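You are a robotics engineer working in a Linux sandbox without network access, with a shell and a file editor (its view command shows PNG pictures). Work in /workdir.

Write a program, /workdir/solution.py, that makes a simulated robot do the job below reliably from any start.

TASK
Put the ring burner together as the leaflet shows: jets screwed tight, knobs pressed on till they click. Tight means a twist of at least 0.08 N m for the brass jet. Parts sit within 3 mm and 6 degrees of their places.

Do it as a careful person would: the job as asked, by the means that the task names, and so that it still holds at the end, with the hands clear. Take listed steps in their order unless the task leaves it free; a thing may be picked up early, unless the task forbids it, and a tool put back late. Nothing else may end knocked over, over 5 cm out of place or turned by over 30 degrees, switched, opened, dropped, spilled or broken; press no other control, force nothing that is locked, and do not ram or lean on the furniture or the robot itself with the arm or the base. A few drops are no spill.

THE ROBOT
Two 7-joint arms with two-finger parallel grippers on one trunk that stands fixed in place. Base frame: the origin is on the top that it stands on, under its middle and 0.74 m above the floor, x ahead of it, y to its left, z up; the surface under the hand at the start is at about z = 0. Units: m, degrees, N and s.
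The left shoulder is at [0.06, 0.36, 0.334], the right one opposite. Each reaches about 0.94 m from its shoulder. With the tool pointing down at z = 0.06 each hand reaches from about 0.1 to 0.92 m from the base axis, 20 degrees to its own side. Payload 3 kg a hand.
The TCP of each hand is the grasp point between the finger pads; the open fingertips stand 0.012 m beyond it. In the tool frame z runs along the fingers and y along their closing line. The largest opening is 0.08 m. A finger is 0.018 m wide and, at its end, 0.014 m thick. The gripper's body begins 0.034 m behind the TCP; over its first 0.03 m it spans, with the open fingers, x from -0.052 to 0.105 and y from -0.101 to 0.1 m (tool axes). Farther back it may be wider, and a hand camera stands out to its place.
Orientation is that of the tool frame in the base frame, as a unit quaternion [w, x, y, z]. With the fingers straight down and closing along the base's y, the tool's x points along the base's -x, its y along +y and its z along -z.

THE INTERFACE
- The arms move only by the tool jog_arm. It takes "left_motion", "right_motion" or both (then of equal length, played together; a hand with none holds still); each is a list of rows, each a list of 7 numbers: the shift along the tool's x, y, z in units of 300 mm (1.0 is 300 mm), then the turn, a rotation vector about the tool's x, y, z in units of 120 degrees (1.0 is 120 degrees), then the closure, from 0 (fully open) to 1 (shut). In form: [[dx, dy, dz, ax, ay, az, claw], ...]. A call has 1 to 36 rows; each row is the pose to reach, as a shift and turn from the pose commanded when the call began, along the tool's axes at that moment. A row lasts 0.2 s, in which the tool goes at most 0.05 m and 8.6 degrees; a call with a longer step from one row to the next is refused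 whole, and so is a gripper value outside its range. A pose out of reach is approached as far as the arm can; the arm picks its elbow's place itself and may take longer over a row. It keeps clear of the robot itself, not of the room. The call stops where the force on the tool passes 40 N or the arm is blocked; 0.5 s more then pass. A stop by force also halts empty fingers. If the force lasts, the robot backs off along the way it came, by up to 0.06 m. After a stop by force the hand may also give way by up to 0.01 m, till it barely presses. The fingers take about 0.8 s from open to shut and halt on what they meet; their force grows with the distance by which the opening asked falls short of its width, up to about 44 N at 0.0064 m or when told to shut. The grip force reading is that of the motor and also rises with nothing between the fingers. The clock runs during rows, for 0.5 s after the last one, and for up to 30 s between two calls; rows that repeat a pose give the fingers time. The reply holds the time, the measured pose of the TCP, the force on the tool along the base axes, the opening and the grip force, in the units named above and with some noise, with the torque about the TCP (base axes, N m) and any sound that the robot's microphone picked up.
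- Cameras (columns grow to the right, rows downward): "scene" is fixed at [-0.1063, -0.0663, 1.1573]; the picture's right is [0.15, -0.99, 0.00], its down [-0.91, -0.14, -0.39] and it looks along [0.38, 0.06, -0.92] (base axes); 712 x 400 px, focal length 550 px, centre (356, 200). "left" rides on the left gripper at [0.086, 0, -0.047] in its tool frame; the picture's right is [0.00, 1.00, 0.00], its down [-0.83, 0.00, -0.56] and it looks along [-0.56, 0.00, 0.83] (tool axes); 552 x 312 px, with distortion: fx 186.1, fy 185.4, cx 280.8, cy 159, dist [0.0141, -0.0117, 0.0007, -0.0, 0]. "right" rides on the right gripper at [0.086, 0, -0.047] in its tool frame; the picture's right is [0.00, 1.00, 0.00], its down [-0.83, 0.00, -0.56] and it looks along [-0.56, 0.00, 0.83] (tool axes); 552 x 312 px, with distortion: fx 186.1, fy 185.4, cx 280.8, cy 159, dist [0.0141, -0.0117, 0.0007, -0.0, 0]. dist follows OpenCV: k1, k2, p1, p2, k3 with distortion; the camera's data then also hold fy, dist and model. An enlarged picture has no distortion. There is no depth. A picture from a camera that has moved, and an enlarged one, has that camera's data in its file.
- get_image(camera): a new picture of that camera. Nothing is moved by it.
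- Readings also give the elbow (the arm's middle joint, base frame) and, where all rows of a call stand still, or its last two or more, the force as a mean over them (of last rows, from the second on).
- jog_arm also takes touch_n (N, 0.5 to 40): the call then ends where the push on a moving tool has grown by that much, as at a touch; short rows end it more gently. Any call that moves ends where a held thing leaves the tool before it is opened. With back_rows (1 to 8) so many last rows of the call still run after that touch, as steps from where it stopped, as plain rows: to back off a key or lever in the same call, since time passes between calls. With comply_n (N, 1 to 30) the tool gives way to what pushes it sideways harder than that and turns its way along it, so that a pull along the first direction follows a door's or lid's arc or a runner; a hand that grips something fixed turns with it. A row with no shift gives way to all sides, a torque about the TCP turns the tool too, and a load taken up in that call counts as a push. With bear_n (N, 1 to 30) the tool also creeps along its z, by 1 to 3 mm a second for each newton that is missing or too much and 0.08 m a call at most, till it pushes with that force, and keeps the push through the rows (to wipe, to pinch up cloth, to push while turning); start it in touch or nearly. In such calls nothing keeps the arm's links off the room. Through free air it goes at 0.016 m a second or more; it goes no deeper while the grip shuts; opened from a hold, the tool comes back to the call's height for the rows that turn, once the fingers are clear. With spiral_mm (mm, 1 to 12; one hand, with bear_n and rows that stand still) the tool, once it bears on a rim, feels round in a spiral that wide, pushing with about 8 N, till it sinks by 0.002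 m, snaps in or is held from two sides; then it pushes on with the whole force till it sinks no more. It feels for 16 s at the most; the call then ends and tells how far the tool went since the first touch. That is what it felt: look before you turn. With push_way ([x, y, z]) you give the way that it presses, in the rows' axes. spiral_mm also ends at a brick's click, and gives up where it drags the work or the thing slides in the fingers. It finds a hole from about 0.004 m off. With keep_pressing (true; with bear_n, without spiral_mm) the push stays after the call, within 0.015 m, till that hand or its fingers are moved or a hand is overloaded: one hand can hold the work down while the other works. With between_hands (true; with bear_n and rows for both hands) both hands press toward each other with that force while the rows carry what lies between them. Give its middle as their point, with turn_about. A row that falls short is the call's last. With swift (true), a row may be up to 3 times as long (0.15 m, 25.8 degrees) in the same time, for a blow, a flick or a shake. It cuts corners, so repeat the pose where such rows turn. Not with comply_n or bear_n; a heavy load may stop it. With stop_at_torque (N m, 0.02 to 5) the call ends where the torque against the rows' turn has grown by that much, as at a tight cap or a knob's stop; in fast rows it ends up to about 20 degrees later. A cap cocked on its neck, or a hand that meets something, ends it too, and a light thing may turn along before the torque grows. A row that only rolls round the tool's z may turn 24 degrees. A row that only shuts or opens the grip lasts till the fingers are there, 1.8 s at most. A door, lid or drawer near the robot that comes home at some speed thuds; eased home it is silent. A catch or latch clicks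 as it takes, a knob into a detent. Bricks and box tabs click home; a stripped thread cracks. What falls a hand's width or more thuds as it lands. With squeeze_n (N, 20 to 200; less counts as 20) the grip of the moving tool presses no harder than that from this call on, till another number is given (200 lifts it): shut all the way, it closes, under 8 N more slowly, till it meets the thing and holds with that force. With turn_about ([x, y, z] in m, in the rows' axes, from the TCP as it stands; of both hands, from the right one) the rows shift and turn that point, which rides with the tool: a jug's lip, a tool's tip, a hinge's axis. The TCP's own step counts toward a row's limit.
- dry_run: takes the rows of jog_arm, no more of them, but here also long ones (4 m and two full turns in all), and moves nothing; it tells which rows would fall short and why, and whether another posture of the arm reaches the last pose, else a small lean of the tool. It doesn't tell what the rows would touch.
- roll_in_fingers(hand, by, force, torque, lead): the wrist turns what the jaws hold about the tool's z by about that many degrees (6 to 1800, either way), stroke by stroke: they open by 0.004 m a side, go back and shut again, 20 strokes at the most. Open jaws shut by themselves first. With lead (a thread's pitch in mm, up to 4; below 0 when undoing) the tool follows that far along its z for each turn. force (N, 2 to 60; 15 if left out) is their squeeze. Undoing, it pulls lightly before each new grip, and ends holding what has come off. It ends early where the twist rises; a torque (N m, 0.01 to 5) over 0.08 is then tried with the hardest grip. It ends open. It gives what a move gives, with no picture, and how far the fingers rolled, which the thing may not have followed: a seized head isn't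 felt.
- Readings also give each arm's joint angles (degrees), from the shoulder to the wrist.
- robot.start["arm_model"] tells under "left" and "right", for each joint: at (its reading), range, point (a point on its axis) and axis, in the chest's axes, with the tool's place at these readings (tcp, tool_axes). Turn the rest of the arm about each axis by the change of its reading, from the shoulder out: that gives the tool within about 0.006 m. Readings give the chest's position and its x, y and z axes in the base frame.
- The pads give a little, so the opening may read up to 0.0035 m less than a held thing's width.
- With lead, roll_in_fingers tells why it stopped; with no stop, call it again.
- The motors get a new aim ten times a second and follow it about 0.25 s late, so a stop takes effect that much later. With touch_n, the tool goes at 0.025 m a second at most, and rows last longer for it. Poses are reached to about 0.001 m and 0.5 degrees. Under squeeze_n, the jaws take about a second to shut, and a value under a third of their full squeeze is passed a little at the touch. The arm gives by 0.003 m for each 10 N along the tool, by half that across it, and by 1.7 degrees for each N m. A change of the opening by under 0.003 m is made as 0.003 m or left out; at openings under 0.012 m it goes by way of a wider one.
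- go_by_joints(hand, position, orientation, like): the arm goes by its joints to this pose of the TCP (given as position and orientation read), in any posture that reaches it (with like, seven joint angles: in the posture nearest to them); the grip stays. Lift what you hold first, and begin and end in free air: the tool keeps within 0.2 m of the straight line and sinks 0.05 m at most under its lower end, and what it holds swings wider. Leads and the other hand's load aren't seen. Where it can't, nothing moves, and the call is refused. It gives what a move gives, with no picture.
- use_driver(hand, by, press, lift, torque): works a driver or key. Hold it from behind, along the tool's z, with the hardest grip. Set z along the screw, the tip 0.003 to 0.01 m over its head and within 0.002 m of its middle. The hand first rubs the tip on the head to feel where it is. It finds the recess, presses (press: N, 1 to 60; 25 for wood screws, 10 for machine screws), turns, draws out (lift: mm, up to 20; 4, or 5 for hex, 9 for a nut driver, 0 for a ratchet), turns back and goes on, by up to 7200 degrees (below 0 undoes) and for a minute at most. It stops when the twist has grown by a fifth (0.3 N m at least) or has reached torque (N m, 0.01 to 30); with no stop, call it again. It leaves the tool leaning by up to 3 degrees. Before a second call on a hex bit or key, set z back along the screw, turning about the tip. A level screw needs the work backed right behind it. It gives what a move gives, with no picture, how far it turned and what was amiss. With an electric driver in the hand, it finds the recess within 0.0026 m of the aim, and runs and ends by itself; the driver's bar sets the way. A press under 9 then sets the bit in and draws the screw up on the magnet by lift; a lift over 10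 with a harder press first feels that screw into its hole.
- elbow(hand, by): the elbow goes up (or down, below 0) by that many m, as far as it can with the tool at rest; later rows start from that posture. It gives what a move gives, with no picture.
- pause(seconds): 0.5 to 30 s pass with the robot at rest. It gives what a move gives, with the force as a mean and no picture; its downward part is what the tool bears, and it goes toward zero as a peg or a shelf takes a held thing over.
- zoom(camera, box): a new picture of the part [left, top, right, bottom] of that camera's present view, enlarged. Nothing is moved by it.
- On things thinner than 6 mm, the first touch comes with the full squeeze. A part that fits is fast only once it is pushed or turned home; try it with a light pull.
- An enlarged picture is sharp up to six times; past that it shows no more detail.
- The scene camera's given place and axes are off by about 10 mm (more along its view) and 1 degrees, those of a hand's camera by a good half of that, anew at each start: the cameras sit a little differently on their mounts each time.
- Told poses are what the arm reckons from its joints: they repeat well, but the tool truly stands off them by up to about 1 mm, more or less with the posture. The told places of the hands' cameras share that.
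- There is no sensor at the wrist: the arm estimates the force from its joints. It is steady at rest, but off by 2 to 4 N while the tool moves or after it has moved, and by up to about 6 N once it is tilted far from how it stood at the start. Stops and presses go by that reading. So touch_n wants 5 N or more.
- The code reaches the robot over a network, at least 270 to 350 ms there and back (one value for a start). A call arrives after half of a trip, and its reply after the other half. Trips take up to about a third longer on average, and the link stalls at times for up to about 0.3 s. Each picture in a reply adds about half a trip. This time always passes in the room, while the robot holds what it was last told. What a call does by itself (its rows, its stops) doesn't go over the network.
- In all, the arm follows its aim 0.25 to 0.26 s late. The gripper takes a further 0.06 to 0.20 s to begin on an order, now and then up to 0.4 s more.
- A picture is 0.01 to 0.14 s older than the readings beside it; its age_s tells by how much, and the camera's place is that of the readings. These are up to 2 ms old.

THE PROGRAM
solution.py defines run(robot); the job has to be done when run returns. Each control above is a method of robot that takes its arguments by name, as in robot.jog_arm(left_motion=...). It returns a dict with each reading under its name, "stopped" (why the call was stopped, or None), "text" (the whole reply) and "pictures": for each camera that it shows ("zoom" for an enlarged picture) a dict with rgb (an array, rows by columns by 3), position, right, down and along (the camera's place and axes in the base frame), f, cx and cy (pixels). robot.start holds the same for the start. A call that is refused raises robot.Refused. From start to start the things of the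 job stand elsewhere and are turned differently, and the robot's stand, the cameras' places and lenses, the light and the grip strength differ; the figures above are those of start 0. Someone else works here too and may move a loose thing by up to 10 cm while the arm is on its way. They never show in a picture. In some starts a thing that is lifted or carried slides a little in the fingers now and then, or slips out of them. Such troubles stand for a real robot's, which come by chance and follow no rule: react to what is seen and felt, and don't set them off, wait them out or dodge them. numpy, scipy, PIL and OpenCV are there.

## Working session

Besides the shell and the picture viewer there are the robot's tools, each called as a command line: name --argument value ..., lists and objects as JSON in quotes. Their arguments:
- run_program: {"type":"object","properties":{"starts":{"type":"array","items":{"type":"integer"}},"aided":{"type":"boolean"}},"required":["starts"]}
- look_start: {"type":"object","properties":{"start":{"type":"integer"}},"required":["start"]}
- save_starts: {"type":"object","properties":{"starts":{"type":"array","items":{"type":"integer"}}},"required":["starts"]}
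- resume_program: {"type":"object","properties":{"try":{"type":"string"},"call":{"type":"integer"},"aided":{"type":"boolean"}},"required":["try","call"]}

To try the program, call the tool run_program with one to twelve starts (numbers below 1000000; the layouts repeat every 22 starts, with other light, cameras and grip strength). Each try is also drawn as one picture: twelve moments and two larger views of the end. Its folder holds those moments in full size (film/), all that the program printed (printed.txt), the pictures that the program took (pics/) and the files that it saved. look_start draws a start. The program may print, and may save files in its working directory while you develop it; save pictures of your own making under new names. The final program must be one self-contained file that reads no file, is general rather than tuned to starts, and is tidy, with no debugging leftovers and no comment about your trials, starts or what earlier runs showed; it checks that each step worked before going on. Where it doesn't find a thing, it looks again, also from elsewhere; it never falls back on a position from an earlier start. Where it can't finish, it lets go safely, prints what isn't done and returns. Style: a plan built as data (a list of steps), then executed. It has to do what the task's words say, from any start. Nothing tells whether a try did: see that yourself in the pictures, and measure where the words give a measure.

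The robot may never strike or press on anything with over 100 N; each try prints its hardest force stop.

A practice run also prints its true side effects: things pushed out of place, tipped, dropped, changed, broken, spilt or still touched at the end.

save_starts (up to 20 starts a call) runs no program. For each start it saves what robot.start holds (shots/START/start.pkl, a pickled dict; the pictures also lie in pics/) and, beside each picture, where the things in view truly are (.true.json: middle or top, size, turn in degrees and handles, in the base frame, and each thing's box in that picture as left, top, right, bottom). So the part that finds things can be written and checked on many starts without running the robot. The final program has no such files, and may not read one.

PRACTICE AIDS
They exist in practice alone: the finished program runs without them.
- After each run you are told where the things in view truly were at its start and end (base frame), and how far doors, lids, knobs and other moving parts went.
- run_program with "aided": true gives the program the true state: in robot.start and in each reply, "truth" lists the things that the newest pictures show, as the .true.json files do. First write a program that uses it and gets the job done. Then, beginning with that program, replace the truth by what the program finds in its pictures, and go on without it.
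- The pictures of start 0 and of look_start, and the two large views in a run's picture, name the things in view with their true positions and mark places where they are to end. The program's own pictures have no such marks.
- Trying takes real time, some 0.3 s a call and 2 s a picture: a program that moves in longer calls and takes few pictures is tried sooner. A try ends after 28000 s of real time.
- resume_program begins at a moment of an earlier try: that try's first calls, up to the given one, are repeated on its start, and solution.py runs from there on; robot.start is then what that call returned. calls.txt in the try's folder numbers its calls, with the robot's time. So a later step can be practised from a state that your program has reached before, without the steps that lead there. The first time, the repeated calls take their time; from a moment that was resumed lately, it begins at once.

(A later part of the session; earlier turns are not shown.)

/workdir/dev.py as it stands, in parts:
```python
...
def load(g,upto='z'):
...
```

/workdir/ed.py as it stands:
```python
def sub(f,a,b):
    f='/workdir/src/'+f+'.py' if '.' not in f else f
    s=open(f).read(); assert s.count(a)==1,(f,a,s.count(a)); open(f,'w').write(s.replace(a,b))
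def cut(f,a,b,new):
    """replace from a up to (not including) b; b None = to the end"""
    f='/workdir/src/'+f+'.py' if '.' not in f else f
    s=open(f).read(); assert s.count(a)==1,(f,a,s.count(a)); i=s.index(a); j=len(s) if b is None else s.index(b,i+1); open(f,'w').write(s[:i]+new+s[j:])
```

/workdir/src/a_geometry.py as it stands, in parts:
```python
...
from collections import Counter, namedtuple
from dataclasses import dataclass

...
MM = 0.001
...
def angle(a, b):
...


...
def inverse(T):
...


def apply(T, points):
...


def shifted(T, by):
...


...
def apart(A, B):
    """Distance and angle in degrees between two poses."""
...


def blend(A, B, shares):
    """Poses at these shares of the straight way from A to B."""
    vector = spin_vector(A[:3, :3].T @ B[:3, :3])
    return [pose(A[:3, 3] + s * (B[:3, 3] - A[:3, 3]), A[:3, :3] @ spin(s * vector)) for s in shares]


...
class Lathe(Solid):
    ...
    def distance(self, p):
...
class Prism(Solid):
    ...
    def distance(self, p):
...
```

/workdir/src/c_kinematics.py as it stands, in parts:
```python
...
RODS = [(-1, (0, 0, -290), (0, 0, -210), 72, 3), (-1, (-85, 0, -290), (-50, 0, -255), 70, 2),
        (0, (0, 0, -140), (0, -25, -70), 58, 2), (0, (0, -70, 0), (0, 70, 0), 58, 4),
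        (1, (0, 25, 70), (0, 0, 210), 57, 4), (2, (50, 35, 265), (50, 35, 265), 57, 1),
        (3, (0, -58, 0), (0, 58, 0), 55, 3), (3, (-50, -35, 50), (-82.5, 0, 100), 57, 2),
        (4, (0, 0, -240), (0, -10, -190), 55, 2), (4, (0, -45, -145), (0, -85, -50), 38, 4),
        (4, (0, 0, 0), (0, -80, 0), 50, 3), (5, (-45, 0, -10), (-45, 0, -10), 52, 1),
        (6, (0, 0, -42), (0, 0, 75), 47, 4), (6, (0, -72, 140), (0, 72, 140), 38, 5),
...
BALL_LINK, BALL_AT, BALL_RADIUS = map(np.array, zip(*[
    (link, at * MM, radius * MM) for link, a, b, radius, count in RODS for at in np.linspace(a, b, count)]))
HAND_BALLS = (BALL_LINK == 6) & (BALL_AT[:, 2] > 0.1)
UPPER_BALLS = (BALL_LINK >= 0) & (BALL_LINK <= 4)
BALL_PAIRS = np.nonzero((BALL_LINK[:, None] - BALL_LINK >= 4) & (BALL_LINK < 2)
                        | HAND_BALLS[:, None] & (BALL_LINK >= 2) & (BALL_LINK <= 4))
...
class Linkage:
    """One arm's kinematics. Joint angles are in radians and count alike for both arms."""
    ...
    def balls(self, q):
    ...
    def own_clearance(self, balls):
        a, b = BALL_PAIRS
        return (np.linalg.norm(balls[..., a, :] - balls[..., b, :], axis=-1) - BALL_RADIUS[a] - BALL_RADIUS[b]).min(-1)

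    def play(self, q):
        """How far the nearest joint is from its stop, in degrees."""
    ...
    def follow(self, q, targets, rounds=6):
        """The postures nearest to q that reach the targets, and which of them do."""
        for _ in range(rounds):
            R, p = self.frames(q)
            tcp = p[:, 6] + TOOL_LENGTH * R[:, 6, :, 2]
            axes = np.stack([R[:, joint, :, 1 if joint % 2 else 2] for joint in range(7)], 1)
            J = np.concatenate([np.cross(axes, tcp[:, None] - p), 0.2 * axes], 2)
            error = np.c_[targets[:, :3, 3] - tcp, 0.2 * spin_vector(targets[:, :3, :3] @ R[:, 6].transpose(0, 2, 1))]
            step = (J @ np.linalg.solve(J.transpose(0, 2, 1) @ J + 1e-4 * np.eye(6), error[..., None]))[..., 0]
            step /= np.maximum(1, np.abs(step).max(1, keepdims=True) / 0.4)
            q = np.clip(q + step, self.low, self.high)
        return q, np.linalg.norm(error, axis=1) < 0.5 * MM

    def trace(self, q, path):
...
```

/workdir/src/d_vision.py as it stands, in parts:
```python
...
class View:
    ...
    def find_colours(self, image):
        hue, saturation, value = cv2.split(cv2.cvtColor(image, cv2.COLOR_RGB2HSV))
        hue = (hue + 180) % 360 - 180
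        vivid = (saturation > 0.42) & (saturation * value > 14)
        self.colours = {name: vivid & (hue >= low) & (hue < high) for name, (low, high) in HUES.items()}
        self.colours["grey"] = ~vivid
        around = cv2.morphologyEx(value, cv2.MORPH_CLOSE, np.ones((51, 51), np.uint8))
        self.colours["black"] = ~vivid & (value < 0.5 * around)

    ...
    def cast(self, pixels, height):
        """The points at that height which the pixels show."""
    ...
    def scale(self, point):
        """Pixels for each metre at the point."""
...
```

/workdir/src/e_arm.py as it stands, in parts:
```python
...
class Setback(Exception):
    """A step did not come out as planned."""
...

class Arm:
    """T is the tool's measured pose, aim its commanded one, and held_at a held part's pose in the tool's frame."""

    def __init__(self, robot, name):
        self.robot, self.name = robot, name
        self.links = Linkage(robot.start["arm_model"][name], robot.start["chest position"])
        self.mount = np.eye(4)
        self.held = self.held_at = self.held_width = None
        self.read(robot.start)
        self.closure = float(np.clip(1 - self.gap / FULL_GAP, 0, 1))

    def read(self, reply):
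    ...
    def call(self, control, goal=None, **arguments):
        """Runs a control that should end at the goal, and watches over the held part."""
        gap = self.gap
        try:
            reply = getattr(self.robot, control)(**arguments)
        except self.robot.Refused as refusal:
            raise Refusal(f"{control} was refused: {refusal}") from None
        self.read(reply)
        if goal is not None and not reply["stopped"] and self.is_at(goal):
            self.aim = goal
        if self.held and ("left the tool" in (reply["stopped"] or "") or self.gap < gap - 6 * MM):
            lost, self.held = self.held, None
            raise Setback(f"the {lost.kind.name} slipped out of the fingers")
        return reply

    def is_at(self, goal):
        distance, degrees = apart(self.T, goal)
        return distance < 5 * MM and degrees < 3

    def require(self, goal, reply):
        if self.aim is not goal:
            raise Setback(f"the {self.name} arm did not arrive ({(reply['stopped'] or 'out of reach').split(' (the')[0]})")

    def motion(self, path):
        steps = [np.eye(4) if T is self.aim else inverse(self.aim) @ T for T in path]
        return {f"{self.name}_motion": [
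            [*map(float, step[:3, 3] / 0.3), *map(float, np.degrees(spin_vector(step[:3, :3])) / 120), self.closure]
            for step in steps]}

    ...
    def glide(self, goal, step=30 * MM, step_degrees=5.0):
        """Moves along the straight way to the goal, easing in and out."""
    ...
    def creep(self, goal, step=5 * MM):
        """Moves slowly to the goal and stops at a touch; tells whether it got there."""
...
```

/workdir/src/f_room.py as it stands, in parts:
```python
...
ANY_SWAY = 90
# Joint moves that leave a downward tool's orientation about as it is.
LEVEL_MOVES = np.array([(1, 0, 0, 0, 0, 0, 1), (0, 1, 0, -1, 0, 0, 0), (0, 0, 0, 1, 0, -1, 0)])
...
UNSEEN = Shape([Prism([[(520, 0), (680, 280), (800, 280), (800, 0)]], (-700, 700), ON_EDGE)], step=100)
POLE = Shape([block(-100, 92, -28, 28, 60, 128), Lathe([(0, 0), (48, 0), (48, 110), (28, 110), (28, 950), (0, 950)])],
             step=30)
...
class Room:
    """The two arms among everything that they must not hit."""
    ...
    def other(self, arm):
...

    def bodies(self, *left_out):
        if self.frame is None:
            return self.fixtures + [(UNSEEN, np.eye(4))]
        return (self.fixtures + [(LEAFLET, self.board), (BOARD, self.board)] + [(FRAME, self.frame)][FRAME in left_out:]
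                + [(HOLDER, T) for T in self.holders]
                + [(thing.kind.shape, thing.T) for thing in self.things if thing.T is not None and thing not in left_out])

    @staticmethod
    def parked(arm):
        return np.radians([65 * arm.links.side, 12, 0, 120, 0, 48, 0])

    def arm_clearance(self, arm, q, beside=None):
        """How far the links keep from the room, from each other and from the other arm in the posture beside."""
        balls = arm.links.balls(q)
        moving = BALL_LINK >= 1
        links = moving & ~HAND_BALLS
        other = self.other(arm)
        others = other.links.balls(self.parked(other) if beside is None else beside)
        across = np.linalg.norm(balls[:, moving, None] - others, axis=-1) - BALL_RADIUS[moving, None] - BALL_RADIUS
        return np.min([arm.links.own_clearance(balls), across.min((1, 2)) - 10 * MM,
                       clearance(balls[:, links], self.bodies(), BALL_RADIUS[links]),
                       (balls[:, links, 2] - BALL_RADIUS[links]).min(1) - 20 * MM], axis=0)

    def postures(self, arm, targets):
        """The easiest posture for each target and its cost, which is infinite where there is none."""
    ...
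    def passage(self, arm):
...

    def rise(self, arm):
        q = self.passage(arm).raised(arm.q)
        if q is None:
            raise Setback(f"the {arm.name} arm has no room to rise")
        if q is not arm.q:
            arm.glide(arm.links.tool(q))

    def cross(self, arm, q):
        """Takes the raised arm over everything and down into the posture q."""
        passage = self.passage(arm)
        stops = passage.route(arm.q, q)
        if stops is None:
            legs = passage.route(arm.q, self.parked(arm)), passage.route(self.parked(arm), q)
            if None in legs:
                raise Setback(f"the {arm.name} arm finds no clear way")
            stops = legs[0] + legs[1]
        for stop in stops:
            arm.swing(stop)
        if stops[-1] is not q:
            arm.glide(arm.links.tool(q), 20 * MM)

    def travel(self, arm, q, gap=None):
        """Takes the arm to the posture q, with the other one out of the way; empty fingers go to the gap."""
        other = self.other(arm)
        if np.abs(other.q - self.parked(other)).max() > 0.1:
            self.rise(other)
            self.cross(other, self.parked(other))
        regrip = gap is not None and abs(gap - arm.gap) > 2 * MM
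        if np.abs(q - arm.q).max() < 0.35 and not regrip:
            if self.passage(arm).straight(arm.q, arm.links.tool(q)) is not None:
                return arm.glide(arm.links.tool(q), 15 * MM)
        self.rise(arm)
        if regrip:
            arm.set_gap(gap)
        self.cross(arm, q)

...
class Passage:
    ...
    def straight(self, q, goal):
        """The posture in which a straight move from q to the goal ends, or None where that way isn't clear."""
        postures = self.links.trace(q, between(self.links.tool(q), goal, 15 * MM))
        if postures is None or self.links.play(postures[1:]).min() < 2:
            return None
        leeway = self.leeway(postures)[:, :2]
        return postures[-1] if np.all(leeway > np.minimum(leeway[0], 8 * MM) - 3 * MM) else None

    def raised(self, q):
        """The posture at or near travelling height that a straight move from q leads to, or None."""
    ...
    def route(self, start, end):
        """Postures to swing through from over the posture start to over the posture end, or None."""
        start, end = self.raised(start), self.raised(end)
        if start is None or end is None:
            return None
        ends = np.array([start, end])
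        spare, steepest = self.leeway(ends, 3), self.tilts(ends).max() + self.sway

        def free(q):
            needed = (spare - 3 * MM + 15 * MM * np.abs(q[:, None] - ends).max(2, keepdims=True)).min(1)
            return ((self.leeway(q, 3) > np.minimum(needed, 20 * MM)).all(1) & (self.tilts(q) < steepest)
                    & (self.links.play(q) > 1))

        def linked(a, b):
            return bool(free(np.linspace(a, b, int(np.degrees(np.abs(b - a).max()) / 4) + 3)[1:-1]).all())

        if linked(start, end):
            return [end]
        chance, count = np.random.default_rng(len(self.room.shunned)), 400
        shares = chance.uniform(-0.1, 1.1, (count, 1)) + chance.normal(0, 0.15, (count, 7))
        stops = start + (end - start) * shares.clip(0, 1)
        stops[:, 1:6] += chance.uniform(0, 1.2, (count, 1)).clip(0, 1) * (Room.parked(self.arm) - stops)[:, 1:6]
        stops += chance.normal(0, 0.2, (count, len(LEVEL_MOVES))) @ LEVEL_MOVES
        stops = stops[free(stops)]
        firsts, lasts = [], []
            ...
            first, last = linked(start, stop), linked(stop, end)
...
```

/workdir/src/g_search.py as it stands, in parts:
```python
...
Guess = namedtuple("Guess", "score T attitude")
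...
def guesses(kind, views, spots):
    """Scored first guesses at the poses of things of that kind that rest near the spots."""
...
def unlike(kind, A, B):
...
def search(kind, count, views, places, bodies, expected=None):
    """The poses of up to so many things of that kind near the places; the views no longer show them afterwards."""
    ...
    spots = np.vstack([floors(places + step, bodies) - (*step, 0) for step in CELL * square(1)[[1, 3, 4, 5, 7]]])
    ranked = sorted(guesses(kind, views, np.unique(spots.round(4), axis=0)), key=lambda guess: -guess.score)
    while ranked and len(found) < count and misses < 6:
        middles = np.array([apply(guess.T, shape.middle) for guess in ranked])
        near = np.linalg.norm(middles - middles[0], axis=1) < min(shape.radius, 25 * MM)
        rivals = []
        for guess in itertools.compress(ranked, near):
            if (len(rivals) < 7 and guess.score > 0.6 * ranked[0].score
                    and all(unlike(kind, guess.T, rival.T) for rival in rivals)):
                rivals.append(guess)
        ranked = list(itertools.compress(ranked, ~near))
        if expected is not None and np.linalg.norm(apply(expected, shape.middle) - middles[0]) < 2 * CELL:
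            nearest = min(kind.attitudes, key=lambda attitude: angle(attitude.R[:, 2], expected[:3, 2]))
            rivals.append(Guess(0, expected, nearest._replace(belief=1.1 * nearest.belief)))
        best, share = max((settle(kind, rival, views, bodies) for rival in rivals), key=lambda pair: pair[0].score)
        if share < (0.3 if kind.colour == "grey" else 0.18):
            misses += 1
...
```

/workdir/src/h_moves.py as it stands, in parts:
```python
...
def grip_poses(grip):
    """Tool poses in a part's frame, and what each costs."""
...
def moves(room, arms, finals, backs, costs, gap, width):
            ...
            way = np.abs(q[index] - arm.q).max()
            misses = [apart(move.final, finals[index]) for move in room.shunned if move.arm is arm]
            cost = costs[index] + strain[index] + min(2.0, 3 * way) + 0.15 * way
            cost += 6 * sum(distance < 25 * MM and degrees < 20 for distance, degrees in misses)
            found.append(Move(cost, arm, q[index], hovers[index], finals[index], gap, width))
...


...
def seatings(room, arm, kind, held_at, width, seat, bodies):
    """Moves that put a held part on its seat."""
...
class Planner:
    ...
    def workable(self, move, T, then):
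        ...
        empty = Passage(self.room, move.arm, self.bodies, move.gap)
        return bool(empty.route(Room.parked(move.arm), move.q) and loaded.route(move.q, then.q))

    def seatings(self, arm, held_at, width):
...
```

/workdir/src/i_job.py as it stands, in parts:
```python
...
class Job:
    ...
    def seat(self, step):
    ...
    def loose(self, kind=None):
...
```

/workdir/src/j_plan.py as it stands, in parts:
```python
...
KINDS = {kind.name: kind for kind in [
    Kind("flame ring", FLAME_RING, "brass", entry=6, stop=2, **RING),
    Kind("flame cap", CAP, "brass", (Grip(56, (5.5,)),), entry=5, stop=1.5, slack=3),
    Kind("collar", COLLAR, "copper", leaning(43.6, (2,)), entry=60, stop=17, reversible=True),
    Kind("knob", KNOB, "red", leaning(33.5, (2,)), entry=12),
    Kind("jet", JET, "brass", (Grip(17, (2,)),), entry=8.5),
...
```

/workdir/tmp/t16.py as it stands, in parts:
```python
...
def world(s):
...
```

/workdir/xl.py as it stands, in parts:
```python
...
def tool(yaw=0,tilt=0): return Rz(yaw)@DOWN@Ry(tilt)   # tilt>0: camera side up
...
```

```bash
cd /workdir; tail -22 tmp/mon.txt; cat > tmp/p1.py <<'E'
import sys; sys.path.insert(0,'/workdir')
import dev,pickle,re,glob; dev.load(globals())
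R=[r for f in sorted(glob.glob('runs/016_start*/probes.pkl')) for r in pickle.load(open(f,'rb'))]
print(Counter((r.get('mode'),re.sub(r'[\d.]+','N',re.sub(r'row [\d, ]+\(','(',r['text']))[:130]) for r in R).most_common(14))
print(np.mean([r['dt'] for r in R if 'dt' in r]))
seen=set()
for r in R:
    k=re.sub(r'[\d., -]+','',r['text'])
    if k not in seen and len(seen)<9: seen.add(k); print(re.sub(r'(\d+, )+','..',r['text'])[:600]); print()
E
python tmp/p1.py; grep -ho "off[0-9]*" runs/016_start*/log.txt | sort | uniq -c | sort -rn | head -20; grep -hc REFUSED runs/016_start*/log.txt;  grep -h "setback" runs/016_start*/log.txt | cut -c12- | sort | uniq -c
```

```text
bash: line 83: setsid: command not found
[((np.str_('own'), 'every row is in reach'), 387), ((np.str_('own'), "right hand would fall short: (row N: the arm would meet the robot's body; short by N m and N degrees; no clear posture reaches the"), 339), ((np.str_('own'), "left hand would fall short: (row N: the arm would meet the robot's body; short by N m and N degrees; no clear posture reaches the "), 249), ((np.str_('other'), 'every row is in reach'), 240), ((np.str_('pole'), 'every row is in reach'), 206), ((np.str_('other'), "right hand would fall short: (row N: the arm would meet the robot's body; short by N m and N degrees; no clear posture reaches the"), 145), ((np.str_('other'), "left hand would fall short: (row N: the arm would meet the robot's body; short by N m and N degrees; no clear posture reaches the "), 107), ((np.str_('other'), 'left hand would fall short: (row N: the arm would meet the other arm; short by N m and N degrees; no clear posture reaches the las'), 104), ((np.str_('own'), 'right hand would fall short: (row N: joint N, N at its end (N is at the shoulder); short by N m and N degrees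; no clear posture re'), 73), ((np.str_('own'), 'left hand would fall short: (row N: joint N, N at its end (N is at the shoulder); short by N m and N degrees; no clear posture rea'), 72), ((np.str_('other'), 'right hand would fall short: (row N: the arm would meet the other arm; short by N m and N degrees; no clear posture reaches the la'), 61), ((np.str_('own'), "right hand would fall short: (row N: the arm would meet the robot's body; short by N m and N degrees; another posture of the arm r"), 52), ((np.str_('pole'), "left hand would fall short: (row N: the arm would meet the robot's body; short by N m and N degrees; no clear posture reaches the "), 49), ((np.str_('own'), "left hand would fall short: (row N: the arm would meet the robot's body; short by N m and N degrees; another posture of the arm re"), 36)]
0.4054203700037804
every row is in reach

right hand would fall short: row ..36 (row 23: joint ..7 at its end (1 is at the shoulder); short by 0.004 m and 0.0 degrees; no clear posture reaches the last pose from here)

left hand would fall short: row ..36 (row 20: the arm would meet the robot's body; short by 0.006 m and 0.0 degrees; no clear posture reaches the last pose from here)

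left hand would fall short: row ..36 (row 34: joint 5 at its end (1 is at the shoulder); short by 0.005 m and 1.0 degrees; no clear posture reaches the last pose from here; it does with the tool turned by [6...10...-10.0] degrees about the base axes)

left hand would fall short: row ..36 (row 29: the arm would meet the robot's body; short by 0.004 m and 0.0 degrees; no clear posture reaches the last pose from here; it does with the tool turned by [-13...-7...-2.0] degrees about the base axes)

the right arm finds no clear way

right hand would fall short: row ..36 (row 29: the arm would meet the robot's body; short by 0.006 m and 0.0 degrees; no clear posture reaches the last pose from here)

right hand would fall short: row ..36 (row 27: the arm would meet the robot's body; short by 0.004 m and 0.0 degrees; no clear posture reaches the last pose from here; it does with the tool turned by [-26...9...-13.0] degrees about the base axes)

right hand would fall short: row 36 (row 36: joint ..7 at its end (1 is at the shoulder); short by 0.005 m and 0.0 degrees; no clear posture reaches the last pose from here; it does with the tool turned by [-10...-7...9.0] degrees about the base axes)

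    215 off1
    153 off0
    146 off2
     96 off3
     54 off4
     33 off5
     21 off6
     17 off7
     10 off9
     10 off10
      9 off8
      6 off11
      5 off12
      4 off14
      3 off19
      2 off27
      2 off13
      1 off48
      1 off35
      1 off34
8
12
7
4
      8  setback go_by_joints was refused: it found no way there; nothing moved
     10  setback the left arm finds no clear way
     12  setback the right arm finds no clear way
```

```bash
cd /workdir; cat > tmp/p2.py <<'E'
import sys; sys.path.insert(0,'/workdir')
import dev,pickle,re,glob; dev.load(globals())
st=pickle.load(open('data/survey0.pkl','rb'))['start']
L={h:Linkage(st['arm_model'][h],st['chest position']) for h in('left','right')}
R=[r for f in sorted(glob.glob('runs/016_start*/probes.pkl')) for r in pickle.load(open(f,'rb')) if r['kind']=='probe']
S=[]
for r in R:
    l=L[r['hand']]; qs=[r['q']]
    for T in r['path']:
        q,ok=l.follow(qs[-1][None],T[None],3)
        if not ok[0]: break
        qs.append(q[0])
    qs=np.array(qs); m=re.search(r'\(row (\d+): (.*?); short by ([\d.]+) m',r['text'])
    step=np.linalg.norm(r['path'][1][:3,3]-r['path'][0][:3,3])
    if m is None: why='free'; n=36
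    else: why='body' if 'body' in m[2] else 'arm' if 'other arm' in m[2] else 'joint' if 'joint' in m[2] else m[2]; n=int(m[1])-float(m[3])/step
    n=max(n,0)
    if n>len(qs)-1: why='cut '+why; n=len(qs)-1
    i=int(n); qb=qs[i] if i==len(qs)-1 else qs[i]+(n-i)*(qs[i+1]-qs[i])
    S.append(dict(why=why,mode=str(r['mode']),hand=r['hand'],qb=qb,free=qs[:max(1,i-1)],oq=r['oq'],gap=r['gap'],n=n,play=l.play(qb)))
pickle.dump(S,open('data/selfprobes.pkl','wb'))
print(Counter(s['why'] for s in S))
print('joint play at limit',np.percentile([s['play'] for s in S if s['why']=='joint'],[5,25,50,75,95]))
ROD=np.repeat(np.arange(len(RODS)),[r[4] for r in RODS]); C={}
for s in S:
    if s['why'] not in('body','arm'): continue
    l=L[s['hand']]; o=L['left' if s['hand']=='right' else 'right']; b=l.balls(s['qb']); ob=o.balls(s['oq']); mv=np.flatnonzero(BALL_LINK>=1)
    a,c=BALL_PAIRS; d=np.linalg.norm(b[a]-b[c],axis=1)-BALL_RADIUS[a]-BALL_RADIUS[c]; k=d.argmin(); opts=[(d[k],'own',ROD[a[k]],ROD[c[k]])]
    d=np.linalg.norm(b[mv,None]-ob,axis=-1)-BALL_RADIUS[mv,None]-BALL_RADIUS; i,j=np.unravel_index(d.argmin(),d.shape); opts.append((d[i,j],'oth',ROD[mv[i]],ROD[j]))
    d=POLE.distance(b[mv])-BALL_RADIUS[mv]; opts.append((d.min(),'pole',ROD[mv[d.argmin()]],0))
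    m=min(opts); C.setdefault((s['why'],m[1],int(m[2]),int(m[3])),[]).append(m[0]*1000)
for k,v in sorted(C.items()):
    if len(v)>2: print(k,len(v),np.percentile(v,[5,25,50,75,95]).round())
E
python tmp/p2.py
```

```text
Counter({'free': 707, 'body': 701, 'cut body': 321, 'cut joint': 276, 'arm': 173, 'cut free': 126, 'cut the arm is stretched': 16, 'joint': 10, 'cut arm': 2})
joint play at limit [0.02   0.1084 0.4054 1.6409 3.7676]
('arm', 'oth', 10, 3) 31 [-22.  -6.   8.  14.  21.]
('arm', 'oth', 12, 3) 87 [10. 16. 19. 21. 25.]
('arm', 'oth', 13, 0) 3 [32. 35. 39. 41. 43.]
('arm', 'oth', 13, 2) 21 [-2. -0.  3.  7. 14.]
('arm', 'oth', 13, 3) 3 [16. 17. 17. 20. 23.]
('arm', 'oth', 15, 0) 4 [11. 12. 14. 15. 16.]
('arm', 'oth', 15, 2) 5 [-4.  6.  8. 11. 12.]
('arm', 'oth', 15, 3) 3 [ 7. 10. 13. 15. 16.]
('arm', 'pole', 6, 0) 4 [20. 33. 40. 41. 42.]
('arm', 'pole', 7, 0) 4 [-20. -19. -14.  -8.  -3.]
('body', 'oth', 10, 3) 18 [-13.  -6.   4.  16.  25.]
('body', 'oth', 12, 3) 27 [11. 20. 24. 27. 31.]
('body', 'oth', 13, 0) 85 [23. 26. 29. 31. 34.]
('body', 'oth', 13, 2) 15 [-4. 12. 16. 21. 29.]
('body', 'oth', 15, 0) 17 [17. 24. 29. 31. 33.]
('body', 'oth', 15, 2) 5 [21. 22. 22. 23. 29.]
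('body', 'oth', 16, 0) 48 [22. 26. 31. 34. 36.]
('body', 'own', 9, 3) 15 [-13.  -3.   3.  10.  22.]
('body', 'own', 10, 3) 45 [45. 48. 50. 52. 56.]
('body', 'own', 12, 3) 153 [ 1.  9. 16. 21. 26.]
('body', 'own', 13, 0) 49 [16. 25. 29. 32. 37.]
('body', 'own', 13, 2) 19 [ 2.  5.  8. 12. 40.]
('body', 'own', 15, 0) 39 [16. 21. 24. 27. 31.]
('body', 'own', 15, 2) 6 [17. 17. 17. 19. 20.]
('body', 'own', 16, 0) 30 [24. 28. 34. 36. 38.]
('body', 'pole', 6, 0) 7 [-0.  6. 15. 18. 21.]
('body', 'pole', 7, 0) 17 [-38. -27.  19.  20.  28.]
('body', 'pole', 8, 0) 8 [12. 15. 19. 23. 32.]
('body', 'pole', 9, 0) 3 [-35. -15.   9.  16.  22.]
('body', 'pole', 10, 0) 19 [-73. -60.  -5.  19.  29.]
('body', 'pole', 12, 0) 14 [-44. -31.  17.  30.  37.]
('body', 'pole', 13, 0) 38 [-47. -35. -24. -20.  -5.]
('body', 'pole', 14, 0) 4 [-44. -43. -40. -34. -25.]
('body', 'pole', 16, 0) 7 [-41. -32. -28. -26. -17.]
```

```bash
cd /workdir; cat > tmp/p3.py <<'E'
import sys; sys.path.insert(0,'/workdir')
import dev,pickle,re,glob; dev.load(globals())
st=pickle.load(open('data/survey0.pkl','rb'))['start']
L={h:Linkage(st['arm_model'][h],st['chest position']) for h in('left','right')}
S=pickle.load(open('data/selfprobes.pkl','rb'))
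ROD=np.repeat(np.arange(len(RODS)),[r[4] for r in RODS]); LK=np.array([r[0] for r in RODS]); N=len(RODS); first=np.r_[0,np.cumsum([r[4] for r in RODS])][:-1]
def D(s,q):
    l=L[s['hand']]; o=L['left' if s['hand']=='right' else 'right']; b=l.balls(q); ob=o.balls(s['oq']); out=[]
    for c in b,ob:
        d=np.linalg.norm(b[:,None]-c,axis=-1)-BALL_RADIUS[:,None]-BALL_RADIUS
        out.append(np.minimum.reduceat(np.minimum.reduceat(d,first,0),first,1))
    out[0][LK[:,None]-LK<3]=1; out[1][LK<1]=1
    p=np.minimum.reduceat(np.hypot(b[:,0],b[:,1])-.028-BALL_RADIUS,first)
    return np.c_[out[0],out[1],p]*1000
B=[s for s in S if s['why'] in('body','arm')]; DB=np.array([D(s,s['qb']) for s in B])
DF=np.array([D(s,q) for s in S for q in s['free'][::-1][:7:3]])
pickle.dump((B,DB,DF),open('tmp/p3.pkl','wb'))
al=np.concatenate([DB,DF]); low=np.sort(al,0)[8]
np.set_printoptions(linewidth=250)
print('     '+''.join(f'{j%N if j<2*N else -1:4d}' for j in range(2*N+1) if low[:,j].min()<70))
for i in range(N): print(f'{i:4d} '+''.join(f'{low[i,j]:4.0f}' if low[i,j]<90 else '   .' for j in range(2*N+1) if low[:,j].min()<70))
ex=(DB-np.where(low<70,low,0)).reshape(len(DB),-1); k=ex.argmin(1)
for kk,c in Counter(k.tolist()).most_common(24): print(divmod(kk,2*N+1),c,DB.reshape(len(DB),-1)[k==kk,kk].round().astype(int)[np.argsort(DB.reshape(len(DB),-1)[k==kk,kk])][(np.array([.05,.25,.5,.75,.95])*c).astype(int)])
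E
python tmp/p3.py
```

```text
        0   1   2   3   4   0   1   2   3   4  -1
   0    .   .   .   .   .   .   .   .   .   .   .
   1    .   .   .   .   .   .   .   .   .   .   .
   2    .   .   .   .   .   .   .   .   .   .   .
   3    .   .   .   .   .   .   .   .   .   .   .
   4    .   .   .   .   .   .   .   .   .   .  74
   5    .   .   .   .   .   .   .   .   .   .  32
   6    .   .   .   .   .   .   .   .   .   . -18
   7    .   .   .   .   .   .   .   .   .   . -29
   8    .   .   .  64  53   .   .   .   .   . -21
   9    .   .  40 -10  32   .   .  73   9  68 -51
  10   53   .  28   4  74  46   .  37 -17  45 -63
  11    .   .  60  27  88   .   .  66  27  84 -26
  12   54   .  36  -1  46  59   .  35  10  54 -27
  13   14  43   6  44   .  14  48   1  21   . -26
  14   39  67  40  58   .  35  69  30  28   .   2
  15   19  59  20  43   .  15  62  13  28   .   5
  16   28  42  48   .   .  24  56  38  63   . -10
(13, 17) 99 [13 25 28 31 34]
(12, 20) 67 [ 8 16 18 20 24]
(16, 17) 63 [23 26 31 35 40]
(8, 3) 57 [70 74 76 78 82]
(12, 3) 56 [-1  8 14 19 21]
(13, 0) 52 [10 19 26 30 33]
(11, 20) 50 [24 32 35 38 55]
(11, 3) 39 [23 30 37 38 42]
(15, 0) 37 [12 20 24 27 30]
(16, 0) 35 [24 28 35 36 41]
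(13, 34) 30 [-35 -24 -17  -2  15]
(15, 18) 19 [38 62 65 78 84]
(14, 17) 17 [31 35 36 41 50]
(12, 21) 15 [36 54 64 65 68]
(16, 18) 14 [ 42  57  63  93 102]
(15, 1) 13 [51 58 63 65 72]
(13, 18) 12 [42 53 57 59 72]
(14, 3) 12 [57 62 65 68 75]
(13, 3) 11 [39 40 60 63 65]
(10, 21) 11 [13 41 58 62 69]
(8, 4) 10 [ 62  67  71  73 101]
(15, 17) 9 [11 14 24 31 32]
(13, 19) 8 [-17  -2  -1   0   1]
(14, 0) 7 [29 31 36 41 46]
```

```bash
cd /workdir; cat > tmp/p4.py <<'E'
import sys; sys.path.insert(0,'/workdir')
import dev,pickle,re,glob; dev.load(globals())
B,DB,DF=pickle.load(open('tmp/p3.pkl','rb')); N=len(RODS)
m=np.full(N,20.); m[:2]=30; m[2]=15; e=np.zeros(N); e[11]=12
M=e[:,None]+np.r_[m,m,20]
cb=(DB-M).reshape(len(DB),-1); cf=(DF-M).reshape(len(DF),-1).min(1)
print(np.percentile(cb.min(1),[5,10,25,50,75,90,95]),(cf<0).mean(),(cf<-10).mean())
for i in np.flatnonzero(cb.min(1)>12)[::4]: print(B[i]['why'],B[i]['mode'],B[i]['hand'],np.degrees(B[i]['qb']).round().astype(int),round(cb[i].min()),divmod(cb[i].argmin(),2*N+1)[0],divmod(cb[i].argmin(),2*N+1)[1],round(B[i]['n'],1),round(B[i]['play']))
E
python tmp/p4.py
```

```text
[-41.0314 -22.0756 -11.2699  -3.4393   1.2084   6.0459  25.1514] 0.1532596857009491 0.0837093511747316
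arm other right [ 57  58  24  70 -10  57 -74] 24 11 20 15.2 41
body own right [ 84 -45 -63 173 -61  93  -5] 21 13 0 4.0 1
body own right [  -3  -55  -72  174  -55   86 -165] 25 10 3 9.8 0
body own right [  -4  -52  -76  172  -62   82 -167] 32 10 3 4.0 2
body own right [130 -62 -73 173 -61  77  35] 30 10 3 2.2 1
body own right [130 -62 -73 173 -60  77  33] 28 10 3 3.4 1
body own right [112 -24 -69 173 -78  71 -19] 28 13 0 14.0 1
arm other right [69 49  3 70  1 62 39] 21 6 34 14.0 50
body own right [  22  -59  -61  173  -65   91 -197] 33 10 3 6.6 1
body own right [  34  -48  -77  172  -77   76 -189] 32 10 3 12.1 2
body own right [  9 -62 -82 174 -48  74  63] 22 10 3 2.4 0
body own right [ 12 -59 -85 173 -50  71  65] 25 10 3 3.0 1
body own right [ 12 -60 -84 173 -49  71  64] 26 10 3 2.1 1
body own right [  17  -11  -62  173  -62   44 -189] 27 13 0 19.6 1
body own right [  16  -37  -68  173  -58   41 -169] 29 10 3 8.8 1
```

```bash
cd /workdir; python - <<'E'
from ed import *
# kinematics
sub('c_kinematics',"(5, (-45, 0, -10), (-45, 0, -10), 52, 1)","(5, (-45, 0, -10), (-45, 0, -10), 58, 1)")
sub('c_kinematics',"UPPER_BALLS = ","""# How far the robot itself keeps a hand or an arm from each ball of another limb.
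BALL_MARGIN = np.where(BALL_LINK < 0, 27 * MM, np.where(BALL_AT[:, 2] < -60 * MM, 12 * MM, 17 * MM))
UPPER_BALLS = """)
sub('c_kinematics',"""        return (np.linalg.norm(balls[..., a, :] - balls[..., b, :], axis=-1) - BALL_RADIUS[a] - BALL_RADIUS[b]).min(-1)""",
"""        needed = BALL_RADIUS[a] + BALL_RADIUS[b] + BALL_MARGIN[b] * (BALL_LINK[b] < 2)
        return (np.linalg.norm(balls[..., a, :] - balls[..., b, :], axis=-1) - needed).min(-1)""")
sub('c_kinematics',"""        for _ in range(rounds):
            R, p""","""        free = True
        for _ in range(rounds):
            R, p""")
sub('c_kinematics',"0.2 * axes], 2)","0.2 * axes], 2) * free")
sub('c_kinematics',"""self.low, self.high)
        return q,""","""self.low, self.high)
            free = ((q > self.low) & (q < self.high))[..., None]
        return q,""")
# arm
cut('e_arm','        self.read(reply)\n        if goal','        if self.held and','''        self.read(reply)
        if goal is not None and not hindrance(reply) and close(self.T, goal, 1.6, 1.2):
            self.aim = goal
''')
cut('e_arm','    def is_at(','    def motion','''    def require(self, goal, reply):
        if hindrance(reply) or not close(self.T, goal, 15, 8):
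            raise Setback(f"the {self.name} arm did not arrive ({hindrance(reply) or 'it ended elsewhere'})")

''')
sub('e_arm','class Arm:','''def hindrance(reply):
    """What kept a move from its end, or None."""
    if reply["stopped"]:
        return reply["stopped"].split(" (the")[0]
    return "out of reach" if "out of reach" in reply["text"] else None


class Arm:''')
sub('e_arm','''            distance, degrees = apart(self.T, goal)
            if distance > 0.9 * MM or degrees > 0.5:
''','''            if not close(self.T, goal, 0.9, 0.5):
''')
sub('a_geometry','def blend(','''def close(A, B, millimetres, degrees):
    return bool(np.all(np.less(apart(A, B), (millimetres * MM, degrees))))


def blend(''')
sub('a_geometry','from dataclasses','from contextlib import suppress\nfrom dataclasses')
# vision
sub('d_vision',"""        around = cv2.morphologyEx(value, cv2.MORPH_CLOSE, np.ones((51, 51), np.uint8))
""","""        width = int(np.clip(34 * MM * self.scale(self.cast(self.centre, 40 * MM)), 51, 251))
        around = cv2.morphologyEx(value, cv2.MORPH_CLOSE, np.ones((width, width), np.uint8))
""")
# search
cut('g_search','    ranked = sorted(guesses(','        best, share = max(','''    ranked = sorted(guesses(kind, views, np.unique(spots.round(4), axis=0)), key=lambda guess: -guess.score)
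    ranked = [guess for guess in ranked if guess.score > 0]
    if expected is not None:
        nearest = min(kind.attitudes, key=lambda attitude: angle(attitude.R[:, 2], expected[:3, 2]))
        ranked.append(Guess(0, expected, nearest._replace(belief=1.1 * nearest.belief)))
    while ranked and len(found) < count and misses < 6:
        middles = np.array([apply(guess.T, shape.middle) for guess in ranked])
        near = np.linalg.norm(middles - middles[0], axis=1) < min(shape.radius, 25 * MM)
        rivals = []
        for guess in itertools.compress(ranked, near):
            if guess.T is expected or (len(rivals) < 7 and guess.score > 0.6 * ranked[0].score
                                       and all(unlike(kind, guess.T, rival.T) for rival in rivals)):
                rivals.append(guess)
        ranked = list(itertools.compress(ranked, ~near))
''')
# room
sub('f_room',"(48, 110), (28, 110), (28, 950), (0, 950)","(48, 110), (42, 110), (42, 950), (0, 950)")
cut('f_room','    @staticmethod\n    def parked','    def arm_clearance','''    @staticmethod
    def parked(arm):
        return np.radians(PARKED) * np.where(np.arange(7) % 2, 1, arm.links.side)

    def is_parked(self, arm):
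        return close(arm.T, arm.links.tool(self.parked(arm)), 30, 15)

''')
sub('f_room',"""        others = other.links.balls(self.parked(other) if beside is None else beside)
        across = np.linalg.norm(balls[:, moving, None] - others, axis=-1) - BALL_RADIUS[moving, None] - BALL_RADIUS
        return np.min([arm.links.own_clearance(balls), across.min((1, 2)) - 10 * MM,""",
"""        if beside is None:
            beside = other.q if self.is_parked(other) else self.parked(other)
        across = np.linalg.norm(balls[:, moving, None] - other.links.balls(beside), axis=-1)
        across -= BALL_RADIUS[moving, None] + BALL_RADIUS + BALL_MARGIN
        return np.min([arm.links.own_clearance(balls), across.min((1, 2)),""")
sub('f_room',"if np.abs(other.q - self.parked(other)).max() > 0.1:","if not self.is_parked(other):")
sub('f_room',"# Joint moves that leave","""# The left arm's posture out of the way, with its shoulder turned to leave room in front, and an easy one.
PARKED, EASY = (-12, -16, 78, 128, 16, 56, 0), np.radians([0, 0, 0, 130, 0, 50, 0])
# Joint moves that leave""")
sub('f_room',"(Room.parked(self.arm) - stops)[:, 1:6]","(EASY - stops)[:, 1:6]")
cut('f_room','    def rise(self, arm):','    def cross(','''    def rise(self, arm):
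        """Takes the hand up to travelling height, by feel where no way is known to be clear."""
        q = self.passage(arm).raised(arm.q)
        if q is None:
            arm.creep(shifted(arm.T, 60 * MM * Z))
        elif q is not arm.q:
            with suppress(Shortfall):
                arm.glide(arm.links.tool(q))

''')
sub('f_room',"self.links.play(postures[1:]).min() < 2:","self.links.play(postures).min() < min(2, self.links.play(q) - 2):")
sub('f_room','''        """Postures to swing through from over the posture start to over the posture end, or None."""
        start, end = self.raised(start), self.raised(end)
        if start is None or end is None:
            return None
''','''        """Postures to swing through from the posture start to over the posture end, or None."""
        end = self.raised(end)
        if start is None or end is None:
            return None
''')
sub('e_arm','''            raise Setback(f"the {self.name} arm did not arrive''','''            raise Shortfall(f"the {self.name} arm did not arrive''')
sub('e_arm','def hindrance(','''class Shortfall(Setback):
    """A move ended short of its goal."""


def hindrance(''')
sub('h_moves',"loaded.route(move.q, then.q))","loaded.route(loaded.raised(move.q), then.q))")
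sub('h_moves',"""            misses = [apart(move.final, finals[index]) for move in room.shunned if move.arm is arm]
""","")
sub('h_moves',"6 * sum(distance < 25 * MM and degrees < 20 for distance, degrees in misses)","6 * sum(move.arm is arm and close(move.final, finals[index], 25, 20) for move in room.shunned)")
E
cat > tmp/p5.py <<'E'
exec(open('/workdir/tmp/t16.py').read().split('if __name__')[0])
job,room=world(2)
for a in room.arms:
    T=a.links.tool(Room.parked(a)); print(T[:3,3],angle(T[:3,2],-Z),T[:3,0],a.links.play(Room.parked(a)),room.arm_clearance(a,Room.parked(a)[None]))
th=job.loose(KINDS['knob'])
for name in('right knob','left knob'):
  step=job.plan[name]; kind=step.kind
  for grip in kind.grips:
    P,c=grip_poses(grip)
    for held in [inverse(P[i]) for i in range(0,len(P),24)]:
      for a in room.arms:
        m=seatings(room,a,kind,held,.0335,job.seat(step),room.bodies()); print(name,a.name,held[:3,2].round(2),len(m),[(round(x.cost,1),np.degrees(x.q).round().astype(int).tolist()) for x in m[:1]])
E
python tmp/p5.py
```

```text
[0.252  0.8387 0.2923] 2.473728256478231 [-0.5511 -0.8343 -0.0145] 45.999999999999986 [0.04]
[ 0.252  -0.8383  0.2923] 2.473728256478231 [-0.5511  0.8343 -0.0145] 45.999999999999986 [0.04]
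right knob left [-0.  0. -1.] 9 [(np.float64(3.2), [-50, 40, -26, 102, 24, 43, 46])]
right knob right [-0.  0. -1.] 0 []
right knob left [-0.26  0.   -0.97] 9 [(np.float64(2.6), [-54, 35, -20, 112, -1, 25, 51])]
right knob right [-0.26  0.   -0.97] 3 [(np.float64(7.6), [28, 12, 16, 155, 157, -29, -9])]
right knob left [ 0.26  0.   -0.97] 9 [(np.float64(3.2), [-56, 42, -18, 95, -1, 53, -55])]
right knob right [ 0.26  0.   -0.97] 3 [(np.float64(8.0), [28, 12, 16, 155, 157, -29, -189])]
right knob left [-0.5   0.   -0.87] 8 [(np.float64(3.3), [-38, 49, -36, 93, -1, 57, 114])]
right knob right [-0.5   0.   -0.87] 5 [(np.float64(7.0), [-95, 86, 81, 166, -70, 95, -110])]
right knob left [ 0.5   0.   -0.87] 10 [(np.float64(3.8), [-49, 36, -26, 116, -35, 15, -95])]
right knob right [ 0.5   0.   -0.87] 7 [(np.float64(7.1), [-73, 69, 89, 166, -71, 95, 30])]
left knob left [-0.  0. -1.] 23 [(np.float64(2.7), [-60, 28, -12, 119, 10, 34, 40])]
left knob right [-0.  0. -1.] 24 [(np.float64(6.0), [94, 12, -61, 156, -149, -21, -26])]
left knob left [-0.26  0.   -0.97] 23 [(np.float64(2.4), [-71, 25, -2, 129, 0, 10, 3])]
left knob right [-0.26  0.   -0.97] 13 [(np.float64(6.5), [64, 10, 3, 157, 142, -24, -32])]
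left knob left [ 0.26  0.   -0.97] 24 [(np.float64(2.7), [-70, 32, 0, 109, -12, 52, -32])]
left knob right [ 0.26  0.   -0.97] 13 [(np.float64(6.9), [23, 13, 0, 151, -153, -28, -152])]
left knob left [-0.5   0.   -0.87] 15 [(np.float64(3.2), [-29, 34, -40, 134, -1, -3, 46])]
left knob right [-0.5   0.   -0.87] 9 [(np.float64(5.3), [45, -4, 1, 165, -9, 49, -186])]
left knob left [ 0.5   0.   -0.87] 17 [(np.float64(3.4), [-54, 42, -18, 92, -1, 74, -25])]
left knob right [ 0.5   0.   -0.87] 11 [(np.float64(5.4), [27, -6, 23, 166, -14, 47, -13])]
```

```bash
cd /workdir; grep -n "Shortfall\|is_parked\|PARKED\|BALL_MARGIN" src/*.py | cut -c1-150; sed -n '/def cross/,/def station/p' src/f_room.py
```

```text
src/c_kinematics.py:20:BALL_MARGIN = np.where(BALL_LINK < 0, 27 * MM, np.where(BALL_AT[:, 2] < -60 * MM, 12 * MM, 17 * MM))
src/c_kinematics.py:70:        needed = BALL_RADIUS[a] + BALL_RADIUS[b] + BALL_MARGIN[b] * (BALL_LINK[b] < 2)
src/e_arm.py:15:class Shortfall(Setback):
src/e_arm.py:61:            raise Shortfall(f"the {self.name} arm did not arrive ({hindrance(reply) or 'it ended elsewhere'})")
src/f_room.py:7:PARKED, EASY = (-12, -16, 78, 128, 16, 56, 0), np.radians([0, 0, 0, 130, 0, 50, 0])
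src/f_room.py:73:        return np.radians(PARKED) * np.where(np.arange(7) % 2, 1, arm.links.side)
src/f_room.py:75:    def is_parked(self, arm):
src/f_room.py:85:            beside = other.q if self.is_parked(other) else self.parked(other)
src/f_room.py:87:        across -= BALL_RADIUS[moving, None] + BALL_RADIUS + BALL_MARGIN
src/f_room.py:116:            with suppress(Shortfall):
src/f_room.py:136:        if not self.is_parked(other):
    def cross(self, arm, q):
        """Takes the raised arm over everything and down into the posture q."""
        passage = self.passage(arm)
        stops = passage.route(arm.q, q)
        if stops is None:
            legs = passage.route(arm.q, self.parked(arm)), passage.route(self.parked(arm), q)
            if None in legs:
                raise Setback(f"the {arm.name} arm finds no clear way")
            stops = legs[0] + legs[1]
        for stop in stops:
            arm.swing(stop)
        if stops[-1] is not q:
            arm.glide(arm.links.tool(q), 20 * MM)

    def travel(self, arm, q, gap=None):
        """Takes the arm to the posture q, with the other one out of the way; empty fingers go to the gap."""
        other = self.other(arm)
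        if not self.is_parked(other):
            self.rise(other)
            self.cross(other, self.parked(other))
        regrip = gap is not None and abs(gap - arm.gap) > 2 * MM
        if np.abs(q - arm.q).max() < 0.35 and not regrip:
            if self.passage(arm).straight(arm.q, arm.links.tool(q)) is not None:
                return arm.glide(arm.links.tool(q), 15 * MM)
        self.rise(arm)
        if regrip:
            arm.set_gap(gap)
        self.cross(arm, q)

    def station(self, arm, eye, points):
```

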